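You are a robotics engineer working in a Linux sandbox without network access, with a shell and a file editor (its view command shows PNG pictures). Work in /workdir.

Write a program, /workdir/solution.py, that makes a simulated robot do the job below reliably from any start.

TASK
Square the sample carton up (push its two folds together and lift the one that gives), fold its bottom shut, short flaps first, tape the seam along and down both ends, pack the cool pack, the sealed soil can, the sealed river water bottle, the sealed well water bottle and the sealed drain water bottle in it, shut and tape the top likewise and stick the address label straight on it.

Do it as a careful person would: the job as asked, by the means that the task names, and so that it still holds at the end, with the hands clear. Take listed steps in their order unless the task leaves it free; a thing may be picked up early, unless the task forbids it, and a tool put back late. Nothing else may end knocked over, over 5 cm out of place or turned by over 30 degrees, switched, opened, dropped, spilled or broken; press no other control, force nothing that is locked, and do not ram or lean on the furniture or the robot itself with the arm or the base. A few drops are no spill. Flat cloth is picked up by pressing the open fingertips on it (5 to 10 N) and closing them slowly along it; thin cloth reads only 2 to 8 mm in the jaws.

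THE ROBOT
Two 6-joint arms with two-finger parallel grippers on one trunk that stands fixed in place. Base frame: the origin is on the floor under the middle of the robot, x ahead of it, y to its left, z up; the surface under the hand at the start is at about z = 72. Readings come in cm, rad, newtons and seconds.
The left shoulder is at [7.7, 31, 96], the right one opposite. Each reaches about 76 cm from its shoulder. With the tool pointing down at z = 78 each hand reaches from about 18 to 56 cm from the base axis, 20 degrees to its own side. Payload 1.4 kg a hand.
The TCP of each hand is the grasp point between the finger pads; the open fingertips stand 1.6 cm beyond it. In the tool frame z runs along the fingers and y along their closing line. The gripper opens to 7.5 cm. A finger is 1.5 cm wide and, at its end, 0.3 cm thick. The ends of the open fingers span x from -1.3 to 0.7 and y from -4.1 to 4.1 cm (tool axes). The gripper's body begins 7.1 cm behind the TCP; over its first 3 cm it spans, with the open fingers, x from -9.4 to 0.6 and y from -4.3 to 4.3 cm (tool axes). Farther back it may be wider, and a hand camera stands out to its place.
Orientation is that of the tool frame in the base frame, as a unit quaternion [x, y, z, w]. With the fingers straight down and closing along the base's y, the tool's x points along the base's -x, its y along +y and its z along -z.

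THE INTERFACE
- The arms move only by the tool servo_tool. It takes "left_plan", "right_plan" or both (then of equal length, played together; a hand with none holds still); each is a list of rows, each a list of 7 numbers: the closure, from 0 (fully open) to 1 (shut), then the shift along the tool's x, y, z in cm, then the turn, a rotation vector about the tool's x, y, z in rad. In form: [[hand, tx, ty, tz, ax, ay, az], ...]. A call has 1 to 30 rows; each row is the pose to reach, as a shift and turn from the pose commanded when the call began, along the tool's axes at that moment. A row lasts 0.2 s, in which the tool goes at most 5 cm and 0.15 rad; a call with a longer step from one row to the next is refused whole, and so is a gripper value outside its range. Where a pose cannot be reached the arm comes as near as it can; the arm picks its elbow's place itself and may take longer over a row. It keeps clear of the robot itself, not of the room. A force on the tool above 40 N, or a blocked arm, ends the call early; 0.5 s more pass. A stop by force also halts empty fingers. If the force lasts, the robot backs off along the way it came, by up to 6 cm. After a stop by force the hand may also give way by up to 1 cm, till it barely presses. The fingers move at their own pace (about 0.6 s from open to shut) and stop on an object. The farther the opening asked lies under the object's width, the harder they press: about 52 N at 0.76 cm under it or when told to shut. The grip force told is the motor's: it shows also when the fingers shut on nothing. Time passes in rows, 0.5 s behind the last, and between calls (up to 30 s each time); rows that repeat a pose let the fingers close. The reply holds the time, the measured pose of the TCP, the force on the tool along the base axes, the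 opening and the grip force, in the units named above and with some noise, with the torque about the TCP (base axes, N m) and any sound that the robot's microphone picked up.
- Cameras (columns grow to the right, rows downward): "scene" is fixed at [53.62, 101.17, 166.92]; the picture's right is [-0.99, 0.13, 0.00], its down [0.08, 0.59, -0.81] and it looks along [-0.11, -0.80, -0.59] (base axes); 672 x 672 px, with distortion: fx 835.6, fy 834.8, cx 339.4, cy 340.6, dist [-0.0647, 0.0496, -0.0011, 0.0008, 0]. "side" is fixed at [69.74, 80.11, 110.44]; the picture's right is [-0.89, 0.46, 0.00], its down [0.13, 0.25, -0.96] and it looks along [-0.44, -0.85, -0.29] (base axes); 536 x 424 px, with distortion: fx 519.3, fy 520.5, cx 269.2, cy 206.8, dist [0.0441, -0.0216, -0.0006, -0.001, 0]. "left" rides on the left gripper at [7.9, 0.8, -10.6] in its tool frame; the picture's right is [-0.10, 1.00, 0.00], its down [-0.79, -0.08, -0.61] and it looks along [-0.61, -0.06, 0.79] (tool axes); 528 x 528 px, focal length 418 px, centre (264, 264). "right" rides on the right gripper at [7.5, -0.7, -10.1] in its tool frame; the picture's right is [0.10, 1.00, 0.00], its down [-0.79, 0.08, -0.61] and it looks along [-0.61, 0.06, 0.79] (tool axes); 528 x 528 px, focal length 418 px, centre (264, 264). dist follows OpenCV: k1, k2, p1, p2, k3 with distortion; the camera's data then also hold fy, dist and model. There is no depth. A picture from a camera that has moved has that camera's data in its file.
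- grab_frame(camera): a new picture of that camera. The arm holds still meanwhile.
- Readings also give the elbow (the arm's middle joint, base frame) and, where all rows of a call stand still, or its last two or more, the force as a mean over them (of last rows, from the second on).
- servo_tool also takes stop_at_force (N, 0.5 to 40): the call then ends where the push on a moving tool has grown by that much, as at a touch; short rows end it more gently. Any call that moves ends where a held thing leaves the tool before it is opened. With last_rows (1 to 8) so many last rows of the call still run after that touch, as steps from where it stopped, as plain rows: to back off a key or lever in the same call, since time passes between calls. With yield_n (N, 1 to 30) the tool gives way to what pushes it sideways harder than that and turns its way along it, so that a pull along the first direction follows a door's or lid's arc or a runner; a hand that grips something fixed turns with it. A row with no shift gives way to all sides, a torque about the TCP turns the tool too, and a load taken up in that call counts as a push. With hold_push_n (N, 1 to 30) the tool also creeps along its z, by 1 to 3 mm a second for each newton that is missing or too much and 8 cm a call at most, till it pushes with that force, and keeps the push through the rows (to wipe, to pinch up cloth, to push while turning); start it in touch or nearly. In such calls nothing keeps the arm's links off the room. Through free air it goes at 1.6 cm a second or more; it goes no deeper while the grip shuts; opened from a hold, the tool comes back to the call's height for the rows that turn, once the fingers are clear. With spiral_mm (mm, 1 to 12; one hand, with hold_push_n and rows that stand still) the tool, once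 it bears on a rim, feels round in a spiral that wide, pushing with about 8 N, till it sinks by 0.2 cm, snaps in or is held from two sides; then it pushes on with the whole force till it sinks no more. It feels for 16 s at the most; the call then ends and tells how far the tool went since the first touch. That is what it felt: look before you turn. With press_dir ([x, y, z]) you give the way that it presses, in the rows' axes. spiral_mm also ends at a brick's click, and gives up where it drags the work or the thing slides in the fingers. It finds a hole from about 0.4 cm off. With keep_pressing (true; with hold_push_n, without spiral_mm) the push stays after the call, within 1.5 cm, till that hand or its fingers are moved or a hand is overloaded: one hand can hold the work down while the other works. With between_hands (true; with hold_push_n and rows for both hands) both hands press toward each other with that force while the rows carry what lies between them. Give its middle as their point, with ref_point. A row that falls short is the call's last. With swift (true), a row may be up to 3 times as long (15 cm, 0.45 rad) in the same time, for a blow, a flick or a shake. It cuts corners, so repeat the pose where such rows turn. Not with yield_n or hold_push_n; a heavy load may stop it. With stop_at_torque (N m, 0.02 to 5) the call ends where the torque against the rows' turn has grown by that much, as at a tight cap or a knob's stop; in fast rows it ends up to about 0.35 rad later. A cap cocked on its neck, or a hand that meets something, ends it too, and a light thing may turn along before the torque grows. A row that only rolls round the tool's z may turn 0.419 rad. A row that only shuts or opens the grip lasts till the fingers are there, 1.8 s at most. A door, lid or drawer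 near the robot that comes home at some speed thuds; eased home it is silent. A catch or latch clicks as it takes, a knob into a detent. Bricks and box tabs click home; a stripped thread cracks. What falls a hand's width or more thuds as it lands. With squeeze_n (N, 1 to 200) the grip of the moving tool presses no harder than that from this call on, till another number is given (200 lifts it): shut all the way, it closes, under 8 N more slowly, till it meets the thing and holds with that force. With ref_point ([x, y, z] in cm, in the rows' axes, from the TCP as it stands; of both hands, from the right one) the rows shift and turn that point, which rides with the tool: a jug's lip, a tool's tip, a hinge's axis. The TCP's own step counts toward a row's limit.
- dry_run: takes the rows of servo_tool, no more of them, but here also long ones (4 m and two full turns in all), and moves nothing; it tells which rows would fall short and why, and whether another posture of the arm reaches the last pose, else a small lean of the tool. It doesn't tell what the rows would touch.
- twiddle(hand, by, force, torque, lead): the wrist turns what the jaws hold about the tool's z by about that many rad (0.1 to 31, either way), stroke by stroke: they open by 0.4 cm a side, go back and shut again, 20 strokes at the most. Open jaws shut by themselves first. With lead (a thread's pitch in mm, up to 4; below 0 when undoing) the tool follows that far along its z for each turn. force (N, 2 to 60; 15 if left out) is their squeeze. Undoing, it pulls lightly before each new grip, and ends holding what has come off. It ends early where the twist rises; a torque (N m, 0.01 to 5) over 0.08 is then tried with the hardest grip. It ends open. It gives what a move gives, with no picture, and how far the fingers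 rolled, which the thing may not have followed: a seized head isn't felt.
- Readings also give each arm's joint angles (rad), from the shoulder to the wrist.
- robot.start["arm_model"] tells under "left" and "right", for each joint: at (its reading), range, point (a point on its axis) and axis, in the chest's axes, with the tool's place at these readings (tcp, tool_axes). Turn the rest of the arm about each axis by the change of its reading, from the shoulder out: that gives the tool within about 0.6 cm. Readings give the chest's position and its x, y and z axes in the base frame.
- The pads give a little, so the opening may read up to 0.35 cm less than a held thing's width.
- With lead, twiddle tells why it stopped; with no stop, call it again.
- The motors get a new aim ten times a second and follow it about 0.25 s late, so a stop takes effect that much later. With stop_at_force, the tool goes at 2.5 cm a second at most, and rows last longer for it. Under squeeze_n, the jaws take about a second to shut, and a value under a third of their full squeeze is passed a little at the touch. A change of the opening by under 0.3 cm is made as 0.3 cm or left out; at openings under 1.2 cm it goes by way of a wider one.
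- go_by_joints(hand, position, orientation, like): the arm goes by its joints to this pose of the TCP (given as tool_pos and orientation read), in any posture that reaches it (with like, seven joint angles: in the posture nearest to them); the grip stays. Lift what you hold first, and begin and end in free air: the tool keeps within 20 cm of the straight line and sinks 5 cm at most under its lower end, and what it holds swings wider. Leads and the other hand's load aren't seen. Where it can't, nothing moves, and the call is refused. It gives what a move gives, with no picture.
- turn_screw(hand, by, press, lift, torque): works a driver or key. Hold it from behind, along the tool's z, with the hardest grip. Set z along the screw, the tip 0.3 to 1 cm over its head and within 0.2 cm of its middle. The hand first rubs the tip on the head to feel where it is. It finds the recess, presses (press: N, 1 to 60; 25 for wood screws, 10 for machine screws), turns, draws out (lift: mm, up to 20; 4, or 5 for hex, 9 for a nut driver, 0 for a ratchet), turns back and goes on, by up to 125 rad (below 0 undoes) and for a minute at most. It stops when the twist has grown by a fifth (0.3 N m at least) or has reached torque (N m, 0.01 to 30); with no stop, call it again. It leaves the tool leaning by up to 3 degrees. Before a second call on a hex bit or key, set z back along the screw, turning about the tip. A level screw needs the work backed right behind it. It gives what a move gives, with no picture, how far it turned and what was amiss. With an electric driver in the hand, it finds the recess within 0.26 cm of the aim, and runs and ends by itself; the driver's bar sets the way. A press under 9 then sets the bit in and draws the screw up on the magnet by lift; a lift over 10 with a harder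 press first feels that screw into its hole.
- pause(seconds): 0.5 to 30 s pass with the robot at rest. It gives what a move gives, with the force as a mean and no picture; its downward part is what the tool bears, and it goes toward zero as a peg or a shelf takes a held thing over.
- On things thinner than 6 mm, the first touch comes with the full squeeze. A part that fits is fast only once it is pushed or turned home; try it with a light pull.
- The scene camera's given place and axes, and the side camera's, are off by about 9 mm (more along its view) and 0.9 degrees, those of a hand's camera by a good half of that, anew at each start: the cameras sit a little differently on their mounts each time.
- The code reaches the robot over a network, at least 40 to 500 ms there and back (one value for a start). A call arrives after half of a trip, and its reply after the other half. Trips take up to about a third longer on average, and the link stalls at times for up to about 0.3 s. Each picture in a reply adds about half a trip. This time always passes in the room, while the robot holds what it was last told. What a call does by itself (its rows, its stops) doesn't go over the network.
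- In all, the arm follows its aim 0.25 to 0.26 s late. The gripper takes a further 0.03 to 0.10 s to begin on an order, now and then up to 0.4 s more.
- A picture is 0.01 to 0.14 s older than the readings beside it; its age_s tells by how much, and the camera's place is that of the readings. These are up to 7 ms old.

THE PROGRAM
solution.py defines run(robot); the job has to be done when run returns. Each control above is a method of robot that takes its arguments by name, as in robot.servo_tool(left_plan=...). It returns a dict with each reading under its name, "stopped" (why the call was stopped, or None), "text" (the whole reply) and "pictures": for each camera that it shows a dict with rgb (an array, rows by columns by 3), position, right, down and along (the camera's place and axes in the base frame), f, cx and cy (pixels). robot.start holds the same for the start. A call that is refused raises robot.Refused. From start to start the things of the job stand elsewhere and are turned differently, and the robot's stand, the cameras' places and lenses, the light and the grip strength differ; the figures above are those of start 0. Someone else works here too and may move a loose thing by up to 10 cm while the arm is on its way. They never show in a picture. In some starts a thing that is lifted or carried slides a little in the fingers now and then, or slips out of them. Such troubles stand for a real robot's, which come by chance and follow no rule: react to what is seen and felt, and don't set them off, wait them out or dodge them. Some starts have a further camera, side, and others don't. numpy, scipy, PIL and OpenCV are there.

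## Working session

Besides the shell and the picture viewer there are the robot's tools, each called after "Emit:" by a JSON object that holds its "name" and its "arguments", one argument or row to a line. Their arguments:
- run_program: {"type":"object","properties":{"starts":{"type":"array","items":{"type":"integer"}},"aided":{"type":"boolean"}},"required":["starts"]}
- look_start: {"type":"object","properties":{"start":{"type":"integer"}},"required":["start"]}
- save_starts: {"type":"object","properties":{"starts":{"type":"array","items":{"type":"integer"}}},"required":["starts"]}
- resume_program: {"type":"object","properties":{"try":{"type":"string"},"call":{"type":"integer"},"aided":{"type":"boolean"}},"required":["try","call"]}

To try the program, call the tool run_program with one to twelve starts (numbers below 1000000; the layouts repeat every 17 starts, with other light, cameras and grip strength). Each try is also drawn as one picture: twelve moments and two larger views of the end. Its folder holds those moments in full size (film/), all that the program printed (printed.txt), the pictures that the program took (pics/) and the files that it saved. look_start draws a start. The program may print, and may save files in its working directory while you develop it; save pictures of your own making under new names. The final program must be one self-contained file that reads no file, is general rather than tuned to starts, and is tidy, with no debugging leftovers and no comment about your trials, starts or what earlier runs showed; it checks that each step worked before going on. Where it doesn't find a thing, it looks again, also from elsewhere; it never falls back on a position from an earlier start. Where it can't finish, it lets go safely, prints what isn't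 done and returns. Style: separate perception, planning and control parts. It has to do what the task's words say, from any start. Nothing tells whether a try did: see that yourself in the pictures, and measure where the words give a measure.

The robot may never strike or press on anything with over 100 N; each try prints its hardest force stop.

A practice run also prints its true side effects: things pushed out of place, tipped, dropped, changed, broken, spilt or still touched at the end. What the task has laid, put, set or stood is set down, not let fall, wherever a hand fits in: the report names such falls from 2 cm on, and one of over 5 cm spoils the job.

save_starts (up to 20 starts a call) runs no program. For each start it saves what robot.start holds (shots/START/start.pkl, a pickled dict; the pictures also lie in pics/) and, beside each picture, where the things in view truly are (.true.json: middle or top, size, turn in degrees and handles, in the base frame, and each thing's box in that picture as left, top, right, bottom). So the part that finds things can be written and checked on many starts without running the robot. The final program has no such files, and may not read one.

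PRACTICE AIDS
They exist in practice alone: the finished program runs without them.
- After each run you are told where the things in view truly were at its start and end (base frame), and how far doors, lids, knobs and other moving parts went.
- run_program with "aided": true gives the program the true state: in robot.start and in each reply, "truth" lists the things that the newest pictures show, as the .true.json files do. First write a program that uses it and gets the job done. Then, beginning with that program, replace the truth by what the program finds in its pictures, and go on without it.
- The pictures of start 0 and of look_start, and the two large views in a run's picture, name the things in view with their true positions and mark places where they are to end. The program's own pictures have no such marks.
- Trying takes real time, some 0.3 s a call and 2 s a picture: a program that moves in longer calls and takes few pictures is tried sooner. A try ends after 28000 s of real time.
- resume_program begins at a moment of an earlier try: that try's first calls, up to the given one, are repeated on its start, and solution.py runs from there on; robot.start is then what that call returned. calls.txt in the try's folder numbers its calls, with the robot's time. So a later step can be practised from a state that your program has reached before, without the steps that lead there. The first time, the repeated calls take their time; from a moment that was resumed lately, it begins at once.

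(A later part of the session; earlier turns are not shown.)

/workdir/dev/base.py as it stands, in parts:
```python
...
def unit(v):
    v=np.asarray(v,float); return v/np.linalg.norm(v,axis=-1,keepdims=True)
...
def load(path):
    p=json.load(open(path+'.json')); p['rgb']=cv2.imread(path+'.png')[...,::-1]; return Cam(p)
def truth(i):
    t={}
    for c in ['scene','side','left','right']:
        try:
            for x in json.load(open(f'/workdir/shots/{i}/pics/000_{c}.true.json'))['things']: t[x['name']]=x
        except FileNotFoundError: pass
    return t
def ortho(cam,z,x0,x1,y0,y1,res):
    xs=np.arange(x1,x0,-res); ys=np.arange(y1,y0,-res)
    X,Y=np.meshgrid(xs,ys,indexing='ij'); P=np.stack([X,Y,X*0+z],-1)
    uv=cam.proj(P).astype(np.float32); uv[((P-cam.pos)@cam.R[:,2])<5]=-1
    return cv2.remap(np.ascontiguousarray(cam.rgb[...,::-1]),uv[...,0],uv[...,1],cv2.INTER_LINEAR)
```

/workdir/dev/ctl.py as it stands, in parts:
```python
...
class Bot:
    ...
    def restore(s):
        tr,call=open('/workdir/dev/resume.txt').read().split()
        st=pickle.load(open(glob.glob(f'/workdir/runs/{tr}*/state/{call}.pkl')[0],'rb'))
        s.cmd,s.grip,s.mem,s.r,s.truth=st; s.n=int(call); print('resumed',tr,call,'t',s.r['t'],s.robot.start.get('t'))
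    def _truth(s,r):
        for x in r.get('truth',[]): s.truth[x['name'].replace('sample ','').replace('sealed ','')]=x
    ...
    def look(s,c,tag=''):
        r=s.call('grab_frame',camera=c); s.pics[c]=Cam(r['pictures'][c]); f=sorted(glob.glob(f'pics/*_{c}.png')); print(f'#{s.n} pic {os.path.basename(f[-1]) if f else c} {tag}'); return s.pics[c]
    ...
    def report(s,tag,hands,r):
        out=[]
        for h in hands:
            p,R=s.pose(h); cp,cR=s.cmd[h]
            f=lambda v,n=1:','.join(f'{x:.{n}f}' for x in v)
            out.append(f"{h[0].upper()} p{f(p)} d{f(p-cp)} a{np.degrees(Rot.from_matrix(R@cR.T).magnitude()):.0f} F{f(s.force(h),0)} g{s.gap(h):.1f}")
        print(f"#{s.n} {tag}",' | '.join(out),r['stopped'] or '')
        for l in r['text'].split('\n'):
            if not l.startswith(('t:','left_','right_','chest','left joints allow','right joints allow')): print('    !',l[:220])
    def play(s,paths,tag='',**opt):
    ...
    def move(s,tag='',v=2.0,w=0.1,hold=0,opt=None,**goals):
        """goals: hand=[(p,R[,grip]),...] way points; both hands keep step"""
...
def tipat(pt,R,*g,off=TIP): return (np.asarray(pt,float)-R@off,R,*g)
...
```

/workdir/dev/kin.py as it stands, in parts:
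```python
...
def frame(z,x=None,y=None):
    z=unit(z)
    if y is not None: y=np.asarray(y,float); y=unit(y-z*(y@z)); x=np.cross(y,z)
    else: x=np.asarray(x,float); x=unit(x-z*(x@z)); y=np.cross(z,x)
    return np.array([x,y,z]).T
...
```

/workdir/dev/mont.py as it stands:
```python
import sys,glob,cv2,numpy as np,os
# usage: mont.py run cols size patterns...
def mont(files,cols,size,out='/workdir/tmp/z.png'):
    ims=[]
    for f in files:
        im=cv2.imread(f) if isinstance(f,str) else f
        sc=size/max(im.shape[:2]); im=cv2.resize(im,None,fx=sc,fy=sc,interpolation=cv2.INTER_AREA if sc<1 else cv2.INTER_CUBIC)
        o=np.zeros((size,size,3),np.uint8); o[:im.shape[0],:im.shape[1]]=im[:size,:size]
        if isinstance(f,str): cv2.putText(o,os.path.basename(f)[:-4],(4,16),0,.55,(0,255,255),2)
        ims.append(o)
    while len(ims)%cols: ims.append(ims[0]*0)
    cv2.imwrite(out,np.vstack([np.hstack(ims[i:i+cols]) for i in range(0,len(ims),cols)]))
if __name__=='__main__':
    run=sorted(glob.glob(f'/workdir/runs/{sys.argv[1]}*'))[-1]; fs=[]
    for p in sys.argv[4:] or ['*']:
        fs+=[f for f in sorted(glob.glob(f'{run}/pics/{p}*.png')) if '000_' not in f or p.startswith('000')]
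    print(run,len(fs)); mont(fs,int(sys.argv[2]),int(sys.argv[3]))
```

Emit:
{"name": "resume_program", "arguments": {
  "try": "011_start7",
  "call": 18,
  "aided": true
}}

```text
start 7: the program ran to its end; ended at 69 s after 19 calls; force stops 0; side effects: pk gun is still touched; picture: runs/016_start7/film.png
truly, at the start (base frame, cm): sample carton middle [36.3, 14.1, 72.2], turned -70.0 degrees; cool pack middle [31.0, 35.9, 73.2], turned -28.0 degrees; sample carton inside top [32.1, 12.6, 80.3], turned -70.0 degrees; sealed soil can middle [43.6, 46.7, 73.6], turned -84.0 degrees; sealed river water bottle middle [56.0, 19.3, 75.8], turned 133.0 degrees; sealed well water bottle middle [48.2, 33.5, 75.8], turned 167.0 degrees; sealed drain water bottle middle [55.4, 54.7, 75.8], turned 44.0 degrees; address label middle [58.8, 42.0, 79.5], turned -82.0 degrees; red tape gun middle [44.2, -27.6, 74.9], turned 10.0 degrees; sample carton right bottom flap middle [34.6, -7.2, 72.5], turned to -0.0 degrees (shut 90.0, open 0.0); sample carton back bottom flap middle [33.1, -4.0, 73.1], turned to 0.0 degrees (shut 90.0, open 0.0); sample carton right wall middle [42.9, -4.3, 72.5], turned to 2.0 degrees (shut 90.0, open 0.0); sample carton back wall middle [41.7, -1.0, 73.1], turned to 178.0 degrees (shut 90.0, open 0.0)
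truly, at the end (base frame, cm): sample carton middle [36.3, 14.1, 72.2], turned -70.0 degrees; cool pack middle [31.0, 35.9, 73.2], turned -28.0 degrees; sample carton inside top [32.1, 12.6, 80.3], turned -70.0 degrees; sealed soil can middle [43.6, 46.7, 73.6], turned -84.0 degrees; sealed river water bottle middle [56.0, 19.3, 75.8], turned 133.0 degrees; sealed well water bottle middle [48.2, 33.5, 75.8], turned 167.0 degrees; sealed drain water bottle middle [55.4, 54.7, 75.8], turned 44.0 degrees; address label middle [58.8, 42.0, 79.5], turned -82.0 degrees; red tape gun middle [38.6, 14.2, 93.2], turned -65.0 degrees; sample carton left wall middle [35.2, 17.4, 72.8], turned to 2.0 degrees (shut 90.0, open 0.0); sample carton left top flap middle [43.4, 20.3, 72.8], turned to 0.0 degrees (shut 90.0, open 0.0); sample carton left bottom flap middle [26.9, 14.5, 72.8], turned to 0.0 degrees (shut 90.0, open 0.0); sample carton front top flap middle [44.9, 17.1, 72.2], turned to 0.1 degrees (shut 90.0, open 0.0); sample carton front bottom flap middle [27.7, 11.0, 72.2], turned to -0.0 degrees (shut 90.0, open 0.0); sample carton back wall middle [41.7, -1.0, 73.1], turned to 178.0 degrees (shut 90.0, open 0.0); sample carton back top flap middle [50.3, 2.1, 73.1], turned to 0.3 degrees (shut 90.0, open 0.0)
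truly, parts that move: sample carton right bottom flap turns from 90 (shut) to 0 (open) degrees: -0 at the start, -0 to -0 on the way, -0 at the end; sample carton back bottom flap turns from 90 (shut) to 0 (open) degrees: 0 at the start, 0 to 0 on the way, 0 at the end; sample carton right wall turns from 90 (shut) to 0 (open) degrees: 2 at the start, 2 to 2 on the way, 2 at the end; sample carton back wall turns from 90 (shut) to 0 (open) degrees: 178 at the start, 178 to 178 on the way, 178 at the end; sample carton back top flap turns from 90 (shut) to 0 (open) degrees: 0 at the start, 0 to 0.4 on the way, 0.3 at the end; sample carton front bottom flap turns from 90 (shut) to 0 (open) degrees: 0 at the start, 0 to 0 on the way, -0 at the end; sample carton left wall turns from 90 (shut) to 0 (open) degrees: 2 at the start, 2 to 2 on the way, 2 at the end; sample carton front top flap turns from 90 (shut) to 0 (open) degrees: 0 at the start, 0 to 0.1 on the way, 0.1 at the end
```

```bash
cd /workdir; dev/lg; python3 dev/mont.py 0 4 400
```

```text
/workdir/runs/016_start7
resumed 011 18 t 31.1 31.1
#19  R p38.1,-28.6,89.9 d-0.9,0.4,-6.4 a4 F-1,-1,-6 g2.2 | L p22.7,54.9,103.0 d-7.3,-0.1,-7.0 a1 F-1,-1,-1 g7.5 
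    ! left hand out of reach, approached as far as the arm can: row 6 (row 6: joint 4 at its end (1 is at the shoulder); short by 2.1 cm and 0.0 rad)
#20 joints R p42.3,5.7,100.1 d-0.6,0.3,-2.2 a4 F-0,-1,-2 g2.2 
   G {'centre': [43.7, 1.8, 98.2], 'yaw': -64.0, 'tilt': 87, 'handles': [[40.2, 8.8, 103.6]]} []
#21  R p42.4,5.5,92.0 d-0.6,0.0,-2.2 a4 F-0,0,-3 g2.2 
#22 pic 030_side.png 
   G {'centre': [43.8, 1.4, 90.1], 'yaw': -65.0, 'tilt': 87, 'handles': [[40.4, 8.5, 95.5]]} []
#23  R p42.6,5.5,89.5 d-0.4,0.1,-0.8 a2 F-1,-1,1 g2.2 
   G {'centre': [44.1, 1.4, 87.7], 'yaw': -64.0, 'tilt': 89, 'handles': [[40.6, 8.4, 93.1]]} []
#24  R p43.9,5.8,89.2 d-0.1,-0.1,1.0 a1 F-1,-1,1 g2.2 
   G {'centre': [45.3, 1.6, 87.6], 'yaw': -66.0, 'tilt': 88, 'handles': [[41.9, 8.8, 92.8]]} []
#25  R p45.1,6.3,88.9 d0.4,-0.0,2.9 a4 F-2,-2,5 g2.2 
   G {'centre': [46.5, 1.8, 87.4], 'yaw': -67.0, 'tilt': 87, 'handles': [[43.2, 9.2, 92.5]]} []
#26  R p46.9,7.0,88.3 d1.1,0.3,5.5 a8 F-2,-2,9 g2.2 
   G {'centre': [48.3, 2.4, 87.1], 'yaw': -68.0, 'tilt': 87, 'handles': [[45.1, 10.0, 91.8]]} []
#27 pic 036_side.png 
#28  R p45.1,11.0,87.7 d1.9,-1.2,4.8 a9 F0,-4,9 g2.2 
   G {'centre': [46.7, 6.0, 86.6], 'yaw': -71.0, 'tilt': 85, 'handles': [[43.7, 14.1, 90.7]]} []
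#29 pic 039_side.png 
#30 pic 040_scene.png 
#31  R p41.4,17.4,87.1 d1.5,-2.0,4.3 a12 F0,-4,9 g2.2 
   G {'centre': [42.9, 12.3, 86.1], 'yaw': -74.0, 'tilt': 82, 'handles': [[40.2, 20.8, 89.5]]} []
#32 pic 043_side.png 
#33 pic 044_scene.png 
#34  R p37.2,18.5,93.7 d-0.2,0.2,-3.6 a4 F2,4,-6 g2.2 
#35  R p36.9,18.3,95.5 d-0.1,0.2,-3.7 a4 F1,2,-5 g2.2 
   G {'centre': [38.6, 14.2, 93.2], 'yaw': -65.0, 'tilt': 87, 'handles': [[35.1, 21.3, 98.5]]} []
#36 pic 048_scene.png 
#37 pic 049_side.png 
   T carton [36.3, 14.1, 72.2] yaw -70.0 tilt 0 | rw=2 bw=178 lw=2
/workdir/runs/016_start7 8
```

View /workdir/tmp/z.png

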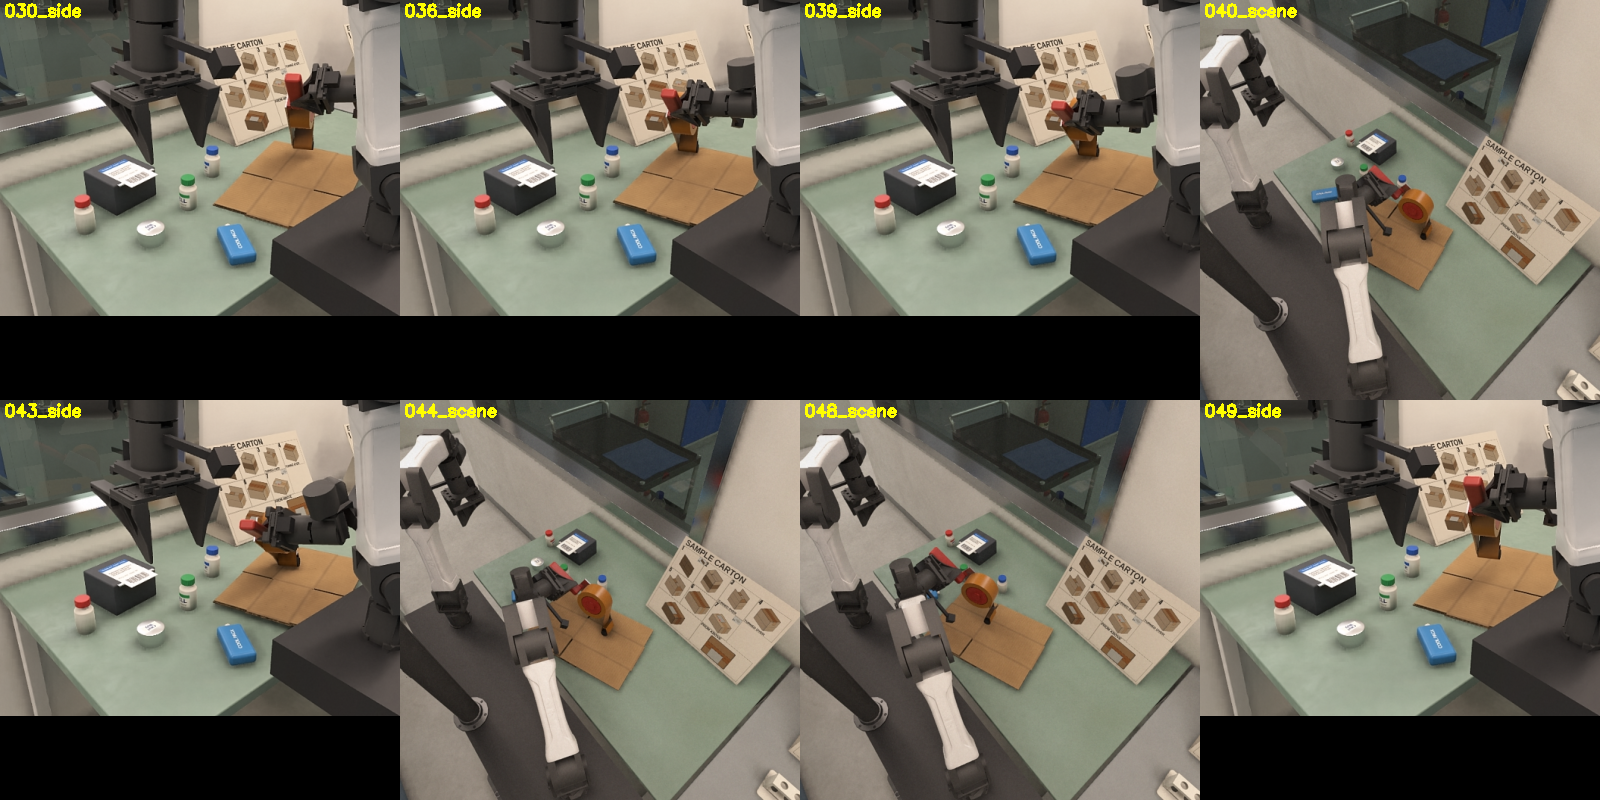

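```bash
cd /workdir
cat > /tmp/t.py <<'EOF'
import sys; sys.path.insert(0,'/workdir/dev')
from ctl import *
from mont import mont
ims=[]
x0,x1,y0,y1,res=-25,100,-75,65,.35
def px(p): return (int((y1-p[1])/res),int((x1-p[0])/res))
for i in range(17):
    if i==8: continue
    c=load(f'/workdir/shots/{i}/pics/000_scene'); im=ortho(c,72,x0,x1,y0,y1,res)
    cv2.polylines(im,[np.int32([px(p) for p in [(-8,43.3),(15.7,43.3),(15.7,-43.3),(-8,-43.3)]])],True,(0,255,255),1)
    for s in (30,-30): cv2.circle(im,px((6,s)),4,(0,255,255),-1)
    cv2.circle(im,px((6,30)),int(60/res),(255,255,0),1)
    for k,t in truth(i).items():
        if 'carton' in k: continue
        cv2.circle(im,px(t['centre']),5,(255,0,255),2)
    t=truth(i).get('sample carton')
    if t:
        cc=np.array(t['centre']); R=rz(math.radians(t['yaw']))
        cv2.polylines(im,[np.int32([px(cc+R@[a,b,0]) for a,b in [(-11.5,-13),(27.5,-13),(27.5,13),(-11.5,13)]])],True,(0,0,255),1)
    cv2.drawMarker(im,px((40,0)),(0,255,0),0,10,2)
    cv2.putText(im,str(i),(5,25),0,.9,(0,255,255),2); ims.append(im)
cv2.imwrite('/workdir/tmp/z.png',np.vstack([np.hstack(ims[i:i+4]) for i in range(0,16,4)]))
EOF
python3 /tmp/t.py
```

```text
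(no output)
```

View /workdir/tmp/z.png

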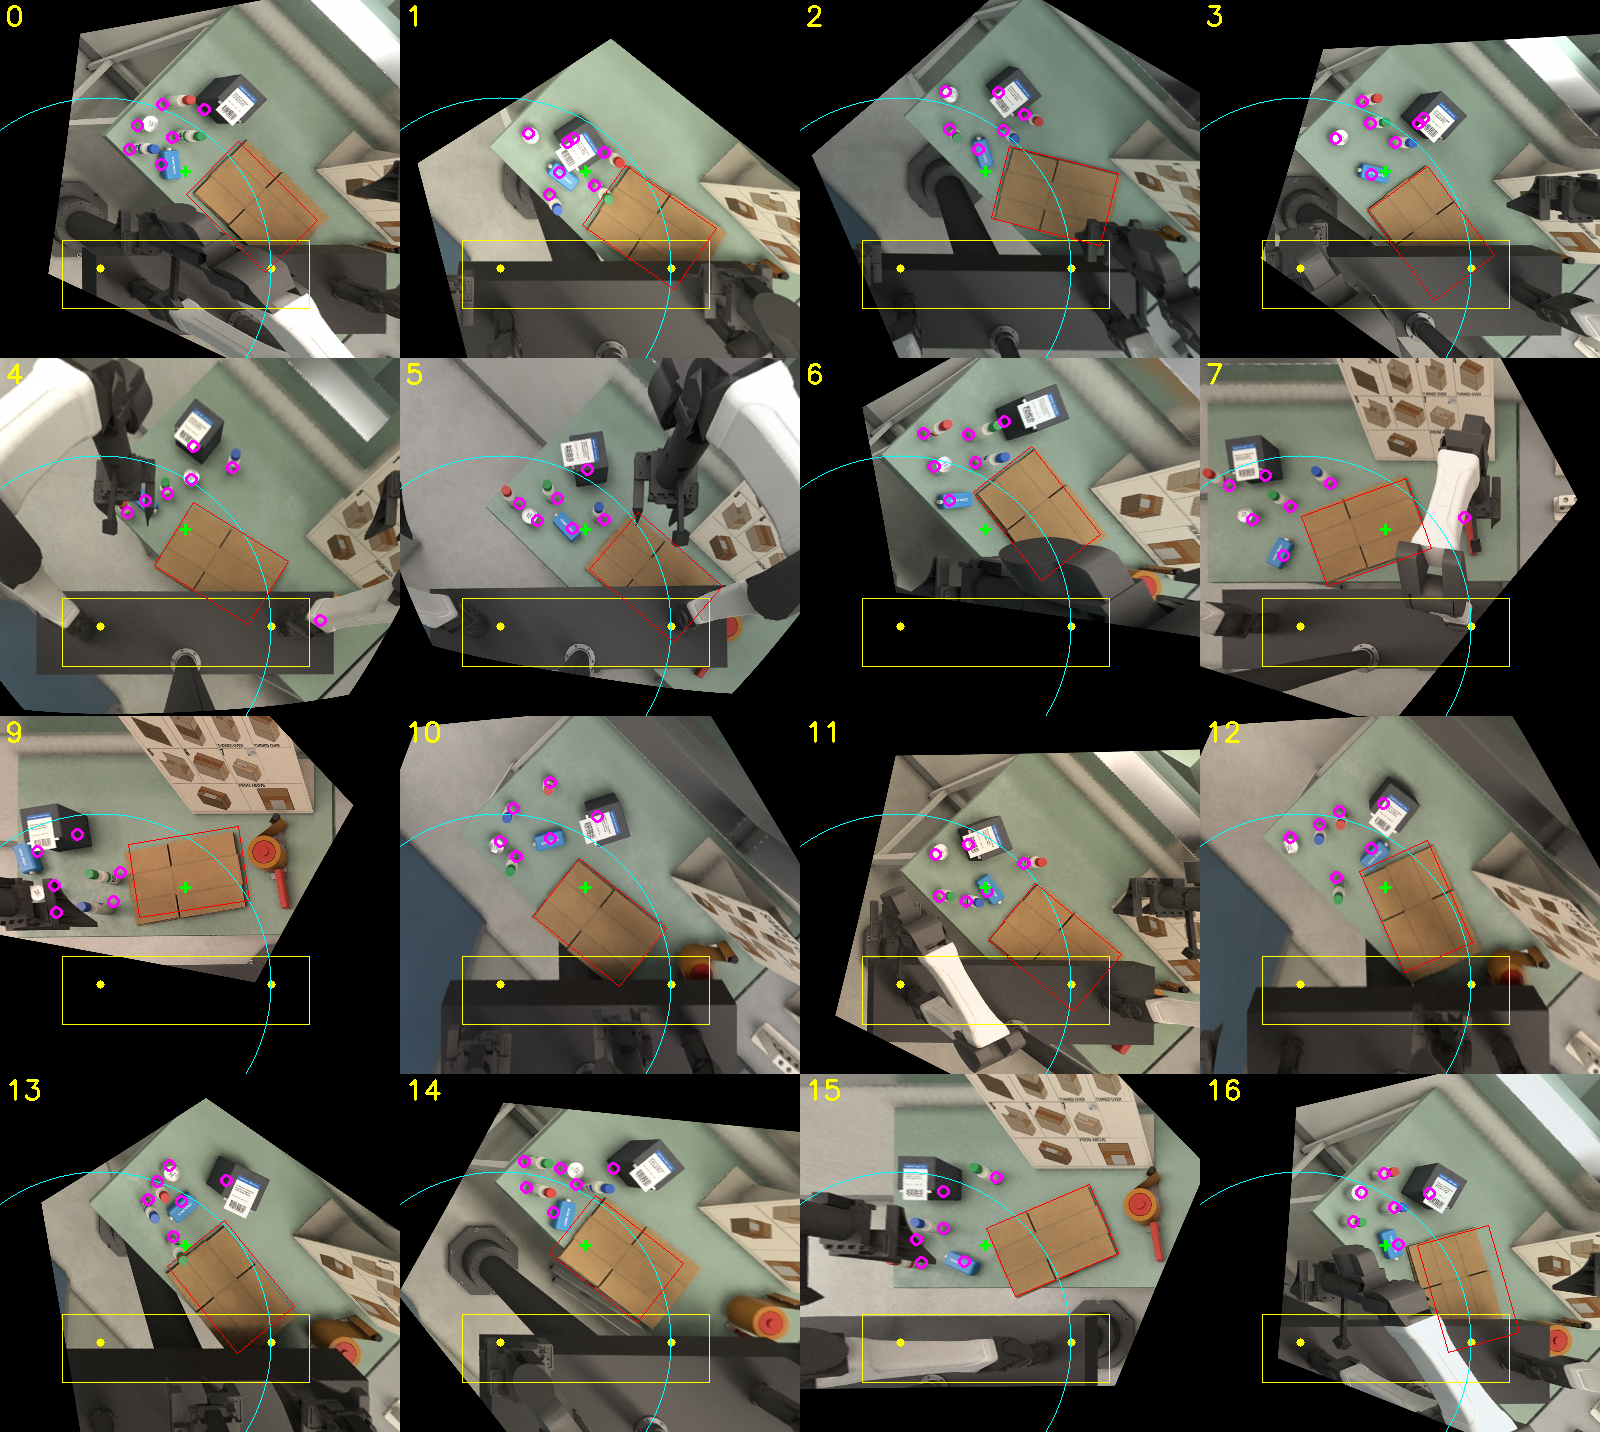

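```bash
cd /workdir; cat runs/004*/exp_copy.py; W=150 dev/lg 004 40 | grep -v pic; cat runs/010*/exp_copy.py;  W=150 dev/lg 010 40 | grep -v pic
```

```text
from ctl import *
def main(b):
    c=b.truth['carton']; a=math.radians(c['yaw']); u=np.array([math.cos(a),math.sin(a),0]); v=np.cross(Z,u); c=np.array(c['centre']); c[2]=72
    A=c-11.5*u; B=c+11.5*u; C=c+27.5*u
    t=math.radians(38)
    RL=frame(u*math.sin(t)-Z*math.cos(t),x=-v); RR=frame(-u*math.sin(t)-Z*math.cos(t),x=-v)
    b.joints('left',*tipat(A-2*u+10*Z,RL)); b.joints('right',*tipat(C+2*u+10*Z,RR))
    b.move(left=(None,None,1),right=(None,None,1),hold=3)
    b.move(left=tipat(A-2*u+1*Z,RL),right=tipat(C+2*u+1*Z,RR),v=1.5,hold=2)
    b.look('left'); b.look('right')
    for z in (0.5,0,-0.4): b.move(left=tipat(A-2*u+z*Z,RL),right=tipat(C+2*u+z*Z,RR),hold=3)
    b.move(left=tipat(A-2*u+0*Z,RL),right=tipat(C+2*u+0*Z,RR),hold=3)
    b.move(left=tipat(A+0*u,RL),right=tipat(C-0*u,RR),v=.3,hold=3); show(b,0)
    b.look('left'); b.look('right')
    b.move(left=tipat(A+0.5*u,RL),right=tipat(C-.5*u,RR),v=.3,hold=3); show(b,0)
    for th in (10,20,35,50,65,80,90):
        r=15.0
        b.move(left=tipat(A+0.5*u,RL),right=tipat(B+r*(u*math.cos(math.radians(th))+Z*math.sin(math.radians(th))),RR),v=.5,hold=2); show(b,0)
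        if th in (20,50,90): b.look('scene'); b.look('side')
/workdir/runs/004_start7
#8 t10.7  R p[ 47.16 -14.54  74.44] d[ 0.34 -0.03  1.18] a[-0.4 -0.7  0.3] F[-3.2 -0.5  4.4] gap0.0 
#9 t12.2  L p[31.45 27.98 72.98] d[0.01 0.23 0.12] a[ 0.7  0.2 -0. ] F[-0.6  0.3  1. ] gap0.0 
#9 t12.2  R p[ 47.17 -14.53  74.42] d[ 0.35 -0.02  1.56] a[-0.3 -0.9  0.1] F[-3.6 -0.1  5.1] gap0.0 
#10 t13.7  L p[31.4  27.95 73.  ] d[-0.04  0.2  -0.26] a[0.6 0.3 0. ] F[ 0.7  0.5 -1.2] gap0.0 
#10 t13.7  R p[ 47.15 -14.5   74.45] d[0.33 0.01 1.19] a[-0.3 -0.8  0.1] F[-1.6 -0.1  4. ] gap0.0 
#11 t16.3  L p[31.97 26.1  73.02] d[-0.15  0.23 -0.24] a[ 0.3  0.7 -0. ] F[ 1.   1.  -1.1] gap0.0 
#11 t16.3  R p[ 46.9  -13.28  74.01] d[ 0.76 -0.65  0.75] a[-0.3 -1.2 -0.3] F[ 4.8 -1.6  3.7] gap0.0 
   T carton [36.3, 14.1, 72.2] yaw -70.0 tilt 0 | rw=2 bw=178 lw=2
#14 t18.5  L p[32.14 25.66 73.02] d[-0.15  0.26 -0.24] a[0.2 0.9 0.3] F[0.9 2.2 0. ] gap0.0 
#14 t18.5  R p[ 46.62 -12.55  73.93] d[ 0.65 -0.39  0.67] a[-0.2 -1.3 -0.2] F[ 3.5 -0.9  2.2] gap0.0 
   T carton [36.4, 14.0, 72.2] yaw -70.0 tilt 0 | rw=2 bw=178 lw=2
#15 t20.8  L p[32.14 25.65 73.02] d[-0.15  0.25 -0.24] a[0.2 0.9 0.3] F[0.4 3.4 1.1] gap0.0 
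#15 t20.8  R p[ 46.37 -12.54  74.76] d[ 0.65 -1.06 -1.11] a[-0.8 -1.1 -0.2] F[ 4.9 -2.2 -2.1] gap0.0 
   T carton [36.4, 14.0, 72.4] yaw -70.0 tilt 1 | rw=2 bw=178 lw=2
#16 t23.1  L p[32.13 25.66 73.02] d[-0.16  0.26 -0.24] a[0.2 0.9 0.3] F[-0.2  3.8  0.9] gap0.0 
#16 t23.1  R p[ 46.28 -12.34  77.25] d[ 0.79 -1.5  -1.14] a[-1.3 -1.8 -0.3] F[ 5.9 -3.3 -1.6] gap0.0 
   T carton [36.4, 14.0, 73.1] yaw -70.0 tilt 5 | rw=2 bw=178 lw=2
#19 t26.3  L p[32.12 25.7  73.01] d[-0.17  0.3  -0.25] a[0.3 0.9 0.3] F[-0.7  4.9  2.2] gap0.0 
#19 t26.3  R p[ 46.26 -11.71  80.52] d[ 1.39 -2.57 -1.34] a[-2.9 -2.8 -0.8] F[ 4.1 -6.3 -0.5] gap0.0 
   T carton [36.3, 14.2, 74.0] yaw -70.0 tilt 9 | rw=2 bw=178 lw=2
#20 t29.0  L p[32.09 25.79 72.99] d[-0.2   0.39 -0.27] a[0.4 1.2 0.5] F[-1.1  5.9  2.9] gap0.0 
#20 t29.0  R p[ 46.44 -10.73  83.44] d[ 2.48 -4.07 -1.31] a[-5.  -4.9 -1.6] F[ 4.4 -9.8  0.9] gap0.0 
   T carton [36.3, 14.4, 74.9] yaw -70.0 tilt 14 | rw=2 bw=178 lw=2
#23 t32.2  L p[32.02 25.95 72.92] d[-0.27  0.55 -0.34] a[1.1 1.2 0.6] F[-0.4  4.7  1.5] gap0.0 
#23 t32.2  R p[44.58 -5.82 86.51] d[ 1.75 -2.27 -0.35] a[-2.7 -3.4 -1.5] F[ 2.8 -5.8  3.9] gap0.0 
   T carton [36.3, 14.3, 72.2] yaw -70.0 tilt 0 | rw=55 bw=125 lw=55
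#24 t34.9  L p[32.02 25.95 72.92] d[-0.27  0.55 -0.34] a[1.1 1.2 0.6] F[-0.1  4.   1. ] gap0.0 
#24 t34.9  R p[42.84 -0.99 89.01] d[ 1.29 -0.94  0.98] a[ 0.4 -2.2 -1.4] F[ 1.5 -3.5  4. ] gap0.0 
   T carton [36.3, 14.2, 72.3] yaw -70.0 tilt 1 | rw=76 bw=104 lw=76
#25 t37.2  L p[32.02 25.94 72.92] d[-0.27  0.54 -0.34] a[1.1 1.2 0.6] F[-0.2  3.6  0.4] gap0.0 
#25 t37.2  R p[41.65  2.12 89.5 ] d[ 0.99 -0.28  1.24] a[ 1.8 -2.  -0.9] F[ 1.  -1.9  2.9] gap0.0 
   T carton [36.2, 14.2, 72.3] yaw -71.0 tilt 1 | rw=89 bw=91 lw=89
from ctl import *
def geo(b):
    c=b.truth['carton']; a=math.radians(c['yaw']); u=np.array([math.cos(a),math.sin(a),0]); v=np.cross(Z,u); c=np.array(c['centre']); c[2]=72
    return c,u,v
def main(b):
    b.look('side')
    c,u,v=geo(b)
    b.move(left=[(b.cmd['left'][0]-3*u+2*Z,None),(b.cmd['left'][0]-3*u+22*Z,None)],v=2,hold=1); show(b,0)
    t=math.radians(25); R=frame(v*math.sin(t)-Z*math.cos(t),x=-v)
    def top(th,dz,du=0):
        a=math.radians(th); return tipat(c+(du+16*math.cos(a))*u+(0.6+16*math.sin(a)+dz)*Z,R)
    b.move(left=[top(90,5,-7),top(90,3,-3)],v=2,hold=1); b.move(left=top(90,-1.5,-3),v=.6,hold=2); show(b,0)
    b.move(right=[(b.cmd['right'][0]+4*u+1*Z,None),(b.cmd['right'][0]+14*u+4*Z,None)],v=1,hold=1); show(b,0)
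    for th in (110,130,150,165):
        b.move(left=[top(t,-1.2,-3) for t in np.linspace(th-20,th,4)],v=.7,hold=1); show(b,0)
    b.look('side')
    for th in (150,135,120,105,90):
        b.move(left=[top(t,0.3,-3) for t in np.linspace(th+15,th,3)],v=.7,hold=1); show(b,0)
    b.move(left=top(90,5,-3),v=.5,hold=1); show(b,0)
    b.call('pause',seconds=20); show(b,0); b.look('side')
/workdir/runs/010_start7
resumed 004 25 t 37.2 37.2
#27  L p31.0,28.6,94.5 d-0.3,0.4,-0.8 a2 F-0,1,-1 g0.0 
   T carton [34.2, 20.7, 84.7] yaw -69.0 tilt 49 | rw=96 bw=84 lw=96
#28  L p33.9,18.6,93.7 d-0.8,1.7,0.6 a3 F-1,4,4 g0.0 
#29  L p35.1,17.0,89.9 d0.5,0.1,1.3 a2 F-1,1,7 g0.0 
   T carton [36.3, 13.4, 83.5] yaw -60.0 tilt 83 | rw=135 bw=45 lw=135
#30  R p45.1,-10.9,92.5 d-0.1,-0.0,0.2 a1 F-4,-0,-1 g0.0 
   T carton [36.4, 13.3, 83.7] yaw -62.0 tilt 81 | rw=135 bw=99 lw=81
#31  L p32.6,21.9,88.2 d-0.2,-0.1,0.3 a1 F0,-0,3 g0.0 
   T carton [35.2, 15.7, 82.9] yaw -62.0 tilt 67 | rw=135 bw=113 lw=67
#32  L p31.1,26.6,85.3 d-0.2,0.0,0.1 a1 F0,0,0 g0.0 
   T carton [34.5, 18.0, 81.4] yaw -64.0 tilt 52 | rw=135 bw=127 lw=53
#33  L p30.3,30.0,81.2 d0.1,0.0,0.3 a1 F1,-0,1 g0.0 
   T carton [34.1, 19.4, 79.2] yaw -65.0 tilt 38 | rw=135 bw=128 lw=52
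#34  L p30.1,30.8,79.4 d0.4,-0.7,2.3 a1 F-0,0,1 g0.0 
    ! left hand out of reach, approached as far as the arm can: row 8 (row 8: the arm would meet the robot's body; short by 0.4 cm and 0.0 rad)
   T carton [34.3, 19.6, 77.9] yaw -66.0 tilt 30 | rw=135 bw=128 lw=52
#36  L p30.0,30.8,79.3 d-0.1,0.9,-3.1 a1 F1,-2,2 g0.0 
    ! left hand out of reach, approached as far as the arm can: row 1 (row 1: the arm would meet the robot's body; short by 0.5 cm and 0.0 rad)
   T carton [34.3, 19.6, 77.9] yaw -66.0 tilt 30 | rw=135 bw=128 lw=52
#37  L p30.4,27.9,85.1 d-0.6,0.4,-0.6 a1 F0,2,-1 g0.0 
   T carton [34.4, 18.6, 78.3] yaw -64.0 tilt 32 | rw=135 bw=127 lw=53
#38  L p31.6,24.7,87.9 d-0.5,0.3,-0.4 a1 F-2,2,0 g0.0 
   T carton [35.3, 16.3, 79.7] yaw -64.0 tilt 41 | rw=135 bw=127 lw=53
#39  L p32.9,21.0,89.6 d-0.4,0.2,-0.3 a1 F-1,2,-1 g0.0 
   T carton [36.5, 13.3, 80.6] yaw -63.0 tilt 47 | rw=135 bw=127 lw=53
#40  L p34.2,17.1,90.3 d-0.5,0.3,-0.0 a1 F-2,1,-1 g0.0 
   T carton [38.0, 9.5, 81.4] yaw -62.0 tilt 53 | rw=135 bw=127 lw=53
#41  L p34.4,17.1,94.5 d-0.3,0.2,-0.6 a1 F-0,1,-1 g0.0 
   T carton [38.0, 9.5, 81.4] yaw -62.0 tilt 53 | rw=135 bw=127 lw=53
   T carton [38.0, 9.5, 81.4] yaw -62.0 tilt 53 | rw=135 bw=127 lw=53
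```

```bash
cd /workdir; cat >> dev/ctl.py <<'EOF'
rad=math.radians
def geo(b):
    c=b.truth['carton']; a=rad(c['yaw']); u=np.array([math.cos(a),math.sin(a),0]); v=np.cross(Z,u); c=np.array(c['centre']); c[2]=72
    return c,u,v
def fresh(b,flaps=True):
    t={x['name'].replace('sample ',''):x for x in b.last_truth}; c=t.get('carton') or b.truth['carton']; s=f"   T {c['centre']} yaw {c['yaw']} tilt {c['tilt']}{'' if 'carton' in t else ' (old)'} |"
    for k,x in sorted(t.items()):
        if 'now' in x and (flaps or 'wall' in k):
            w=k.split()[1:]; s+=' '+w[0][0].upper()+w[1][0]+f"={x['now']:.0f}"
    print(s)
EOF
sed -i "s/    def _truth(s,r):/    def _truth(s,r):\n        if 'truth' in r: s.last_truth=r['truth']/" dev/ctl.py
cat > dev/exp.py <<'EOF'
from ctl import *
def main(b):
    c,u,v=geo(b); b.look('side')
    A=c-11.5*u; B=c+11.5*u
    t=rad(38); RL=frame(u*math.sin(t)-Z*math.cos(t),x=-v)
    RR=lambda t: frame(-u*math.sin(rad(t))-Z*math.cos(rad(t)),x=-v)
    def arc(th,dz,du=0): return B+(du+16*math.cos(rad(th)))*u+(0.3+16*math.sin(rad(th))+dz)*Z
    A=A+12*u; B=B+12*u
    b.move(left=tipat(A+.5*u,RL),right=tipat(arc(90,-1.3),RR(38)),v=.8,hold=1); fresh(b,0)
    b.move(right=[tipat(arc(100,-1.5,-.3),RR(30)),tipat(arc(108,-2,-.6),RR(20))],v=.5,hold=1); fresh(b,0)
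    b.move(left=[tipat(A-6*u+1*Z,RL),tipat(A-14*u+14*Z,RL),tipat(A-18*u+24*Z,RL)],v=2,hold=1); fresh(b,0)
    b.look('side')
    for th in (130,150,175):
        b.move(right=[tipat(arc(t,-2,-.6),RR(20)) for t in np.linspace(th-20,th,4)],v=.7,hold=1); fresh(b,0)
    b.look('side')
    for th in (140,105,70):
        b.move(right=[tipat(arc(t,0,-.6),RR(20)) for t in np.linspace(th+30,th,6)],v=1,hold=1); fresh(b,0)
    b.move(right=tipat(arc(70,8,2),RR(20)),v=1,hold=1); fresh(b,0); b.look('side'); b.look('scene'); fresh(b)
EOF
echo "004 25" > dev/resume.txt
```

```text
(no output)
```

Emit:
{"name": "resume_program", "arguments": {
  "try": "004_start7",
  "call": 25,
  "aided": true
}}

```text
start 7: the program ran to its end; ended at 71 s after 15 calls; force stops 1, the hardest at 40 N; side effects: none; picture: runs/017_start7/film.png
truly, at the start (base frame, cm): sample carton middle [36.3, 14.1, 72.2], turned -70.0 degrees; cool pack middle [31.0, 35.9, 73.2], turned -28.0 degrees; sample carton inside top [32.1, 12.6, 80.3], turned -70.0 degrees; sealed soil can middle [43.6, 46.7, 73.6], turned -84.0 degrees; sealed river water bottle middle [56.0, 19.3, 75.8], turned 133.0 degrees; sealed well water bottle middle [48.2, 33.5, 75.8], turned 167.0 degrees; sealed drain water bottle middle [55.4, 54.7, 75.8], turned 44.0 degrees; address label middle [58.8, 42.0, 79.5], turned -82.0 degrees; red tape gun middle [44.2, -27.6, 74.9], turned 10.0 degrees; sample carton right bottom flap middle [34.6, -7.2, 72.5], turned to -0.0 degrees (shut 90.0, open 0.0); sample carton back bottom flap middle [33.1, -4.0, 73.1], turned to 0.0 degrees (shut 90.0, open 0.0); sample carton right wall middle [42.9, -4.3, 72.5], turned to 2.0 degrees (shut 90.0, open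 0.0); sample carton back wall middle [41.7, -1.0, 73.1], turned to 178.0 degrees (shut 90.0, open 0.0)
truly, at the end (base frame, cm): sample carton middle [34.8, 24.9, 73.7], turned -77.0 degrees; cool pack middle [31.0, 35.9, 73.2], turned -27.0 degrees; sample carton inside top [30.7, 22.8, 81.8], turned -77.0 degrees; sealed soil can middle [43.6, 46.7, 73.6], turned -84.0 degrees; sealed river water bottle middle [56.0, 19.3, 75.8], turned 133.0 degrees; sealed well water bottle middle [48.3, 33.5, 75.8], turned 166.0 degrees; sealed drain water bottle middle [55.4, 54.7, 75.8], turned 44.0 degrees; address label middle [58.8, 42.0, 79.5], turned -82.0 degrees; sample carton left wall middle [34.0, 28.2, 75.6], turned to 7.7 degrees (shut 90.0, open 0.0); red tape gun middle [44.3, -27.8, 74.9], turned 11.0 degrees; sample carton left bottom flap middle [25.5, 26.2, 75.6], turned to 0.1 degrees (shut 90.0, open 0.0); sample carton left top flap middle [42.5, 30.2, 75.6], turned to 0.1 degrees (shut 90.0, open 0.0); sample carton front bottom flap middle [25.9, 22.8, 73.7], turned to 0.3 degrees (shut 90.0, open 0.0); sample carton front top flap middle [43.7, 27.0, 73.7], turned to 0.1 degrees (shut 90.0, open 0.0); carton leaflet middle [73.1, -18.3, 85.3], turned -91.0 degrees; sample carton right wall middle [39.3, 6.0, 72.2], turned to 7.7 degrees (shut 90.0, open 0.0)
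truly, parts that move: sample carton right bottom flap turns from 90 (shut) to 0 (open) degrees: -0 at the start, -0 to 0.7 on the way, 0.4 at the end; sample carton back bottom flap turns from 90 (shut) to 0 (open) degrees: 0 at the start, 0 to 0 on the way, 0 at the end; sample carton right wall turns from 90 (shut) to 0 (open) degrees: 2 at the start, 2 to 89.3 on the way, 7.7 at the end; sample carton back wall turns from 90 (shut) to 0 (open) degrees: 178 at the start, 90.7 to 178 on the way, 172.3 at the end; sample carton left wall turns from 90 (shut) to 0 (open) degrees: 89.3 at the start, 7.7 to 89.3 on the way, 7.7 at the end; sample carton left bottom flap turns from 90 (shut) to 0 (open) degrees: 0 at the start, 0 to 0.1 on the way, 0.1 at the end; sample carton left top flap turns from 90 (shut) to 0 (open) degrees: 0 at the start, 0 to 0.1 on the way, 0.1 at the end; sample carton right top flap turns from 90 (shut) to 0 (open) degrees: -0 at the start, -0 to 1.1 on the way, 0.6 at the end
```

```bash
cd /workdir; dev/lg; python3 dev/mont.py 0 3 400
```

```text
/workdir/runs/017_start7
resumed 004 25 t 37.2 37.2
#26 pic 033_side.png 
#27  L p32.3,25.7,72.9 d-4.0,11.5,-0.3 a4 F0,0,1 g0.0 | R p41.8,1.3,89.6 d-2.5,10.2,1.3 a2 F1,-1,0 g0.0 stopped in row 4 (left hand): the force on the tool passed its limit at 40 N (the read
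    ! stops so far: 1, the hardest at 40 N
    ! stopped in row 4 (left hand): the force on the tool passed its limit at 40 N (the readings are from after the stop); the commanded pose is now the measured one
   T [36.3, 13.8, 72.3] yaw -72.0 tilt 1 | Bw=93 Lw=87 Rw=87
#28  R p42.9,-4.5,88.0 d0.5,-1.3,1.0 a1 F0,-4,5 g0.0 
    ! stops so far: 1, the hardest at 40 N
   T [36.2, 13.8, 72.2] yaw -72.0 tilt 0 | Bw=117 Lw=63 Rw=63
#29  L p30.0,31.8,96.8 d-0.3,0.1,-0.5 a2 F-0,-0,-1 g0.0 
    ! stops so far: 1, the hardest at 40 N
   T [35.1, 23.6, 73.6] yaw -76.0 tilt 7 | Bw=151 Lw=29 Rw=29
#30 pic 038_side.png 
#31  R p40.4,1.8,84.5 d-0.2,-0.0,0.4 a1 F-2,-1,1 g0.0 
    ! stops so far: 1, the hardest at 40 N
   T [35.1, 23.6, 73.6] yaw -76.0 tilt 7 | Bw=151 Lw=29 Rw=29
#32  R p39.4,5.3,80.7 d-0.0,0.2,0.9 a1 F0,-1,1 g0.0 
    ! stops so far: 1, the hardest at 40 N
   T [35.0, 23.9, 73.6] yaw -76.0 tilt 7 | Bw=153 Lw=27 Rw=27
#33  R p38.8,6.9,75.1 d0.0,-0.2,1.9 a0 F-2,-4,6 g0.0 
    ! stops so far: 1, the hardest at 40 N
   T [34.8, 24.9, 74.0] yaw -76.0 tilt 5 | Bw=178 Rw=2
#34 pic 044_side.png 
#35  R p39.5,3.8,83.0 d-0.4,0.2,-1.1 a1 F-0,-0,-1 g0.0 
    ! stops so far: 1, the hardest at 40 N
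   T [34.8, 24.9, 73.7] yaw -77.0 tilt 8 | Bw=172 Lw=8 Rw=8
#36  R p42.4,-4.0,88.0 d-0.2,0.0,-1.2 a2 F1,0,-1 g0.0 
    ! stops so far: 1, the hardest at 40 N
   T [34.8, 24.9, 73.7] yaw -77.0 tilt 8 | Bw=172 Lw=8 Rw=8
#37  R p45.7,-12.8,88.5 d-0.0,0.3,-0.4 a1 F2,1,1 g0.0 
    ! stops so far: 1, the hardest at 40 N
   T [34.8, 24.9, 73.7] yaw -77.0 tilt 8 | Bw=172 Lw=8 Rw=8
#38  R p46.0,-14.4,93.5 d-0.6,1.1,-3.4 a1 F-2,0,-1 g0.0 
    ! right hand out of reach, approached as far as the arm can: row 6 (row 6: joint 4 at its end (1 is at the shoulder); short by 0.6 cm and 0.0 rad)
    ! stops so far: 1, the hardest at 40 N
   T [34.8, 24.9, 73.7] yaw -77.0 tilt 8 | Lw=8 Rw=8
#39 pic 051_side.png 
#40 pic 052_scene.png 
   T [34.8, 24.9, 73.7] yaw -77.0 tilt 8 | Fb=0 Ft=0 Lb=0 Lt=0 Lw=8 Rw=8
/workdir/runs/017_start7 5
```

View /workdir/tmp/z.png

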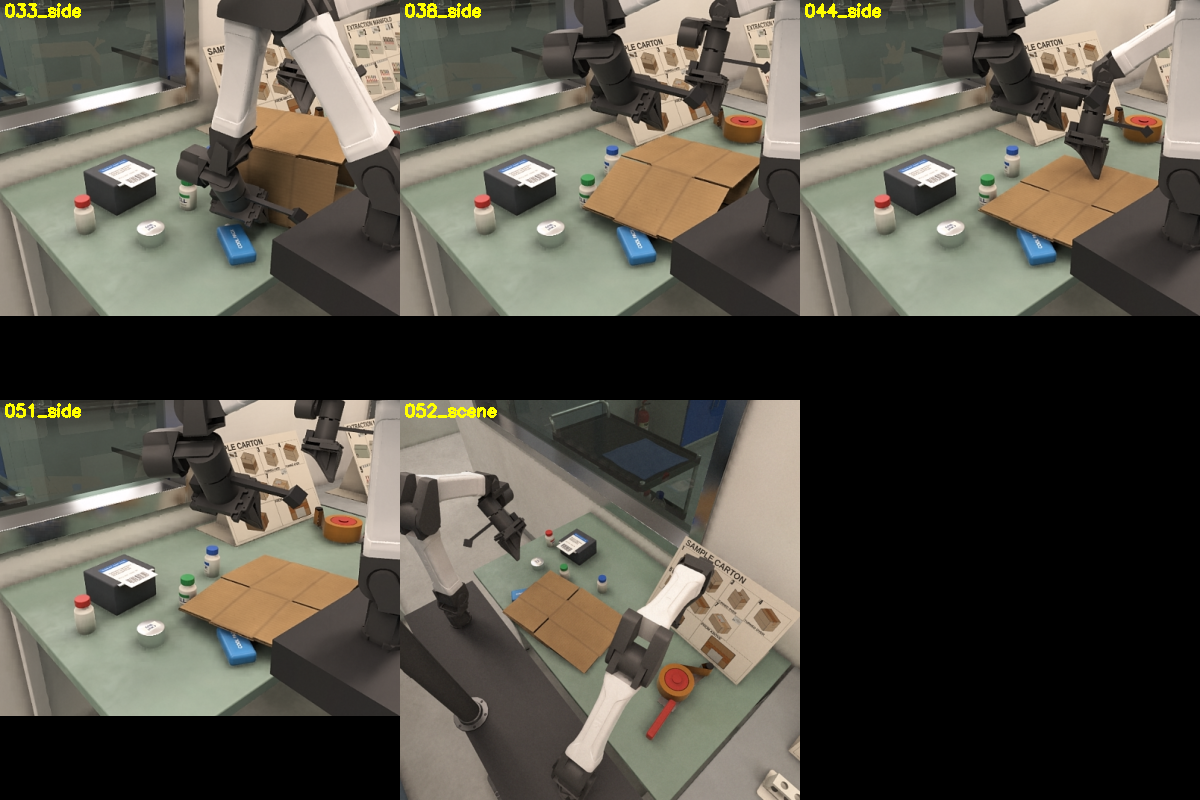

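```bash
cd /workdir
python3 - <<'EOF'
import sys; sys.path.insert(0,'/workdir/dev')
from base import *
for k,t in truth(7).items():
    if 'carton' in k: print(k,{a:b for a,b in t.items() if a in ('centre','size','hinge','axis','top','handles')}, [a for a in t if a not in ('name','centre','size','yaw','tilt','box')])
EOF
sed -i "s/if not l.startswith(('t:','left_'/if not l.startswith(('t:','stops so far','stopped in','left_'/" dev/ctl.py
cat >> dev/ctl.py <<'EOF'
def tube(b):
    """centre, long vector (left->right wall), short vector (front->back wall)"""
    t={x['name'].replace('sample ',''):np.array(x['centre']) for x in b.last_truth}
    f,k,l,r=(t.get('carton'+n) for n in ('',' back wall',' left wall',' right wall'))
    c=(f+k)/2 if f is not None and k is not None else (l+r)/2
    a=(r-c if r is not None else c-l); s=(k-c if k is not None else c-f)
    return c,unit(a),unit(s)
EOF
cat > dev/exp.py <<'EOF'
from ctl import *
def main(b):
    c,u,v=geo(b)
    A=c-11.5*u; B=c+11.5*u
    RR=lambda t: frame(-u*math.sin(rad(t))-Z*math.cos(rad(t)),x=-v)
    def arc(th,dz,r=16): return B+r*math.cos(rad(th))*u+(0.3+r*math.sin(rad(th))+dz)*Z
    b.move(right=[tipat(arc(100,0,15),RR(38)),tipat(arc(110,0,15),RR(38))],v=.6,hold=1); fresh(b,0)
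    b.move(right=[tipat(arc(t,0,15.8),RR(38)) for t in (100,90,80,70,60,50)],v=1,hold=1); fresh(b,0)
    b.move(right=[tipat(arc(42,0,17.5),RR(38)),tipat(arc(40,0,21),RR(38))],v=1,hold=1); fresh(b,0)
    b.move(left=[(b.cmd['left'][0]-3*u+2*Z,None),(b.cmd['left'][0]-8*u+18*Z,None)],right=[(b.cmd['right'][0]+2*u+2*Z,None),(b.cmd['right'][0]+4*u+8*Z,None)],v=2,hold=1); fresh(b,0)
    b.look('side'); b.look('scene'); fresh(b); print(tube(b))
EOF
```

```text
sample carton {'centre': [36.3, 14.1, 72.2], 'size': [23.0, 10.1, 0.4]} ['foot_top_z']
sample carton inside {'top': [32.1, 12.6, 80.3], 'size': [21.8, 14.8]} ['top']
sample carton right bottom flap {'centre': [34.6, -7.2, 72.5], 'handles': [[30.7, -5.9, 72.4]], 'axis': [-0.33, 0.94, -0.03]} ['handles', 'moves', 'axis', 'pivot', 'now', 'shut_open']
sample carton back bottom flap {'centre': [33.1, -4.0, 73.1], 'handles': [[31.3, -8.6, 73.1]], 'axis': [0.33, -0.94, 0.0]} ['handles', 'moves', 'axis', 'pivot', 'now', 'shut_open']
sample carton right wall {'centre': [42.9, -4.3, 72.5], 'axis': [-0.94, -0.33, 0.0]} ['moves', 'axis', 'pivot', 'now', 'shut_open']
sample carton back wall {'centre': [41.7, -1.0, 73.1], 'axis': [-0.94, -0.33, 0.0]} ['moves', 'axis', 'pivot', 'now', 'shut_open']
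```

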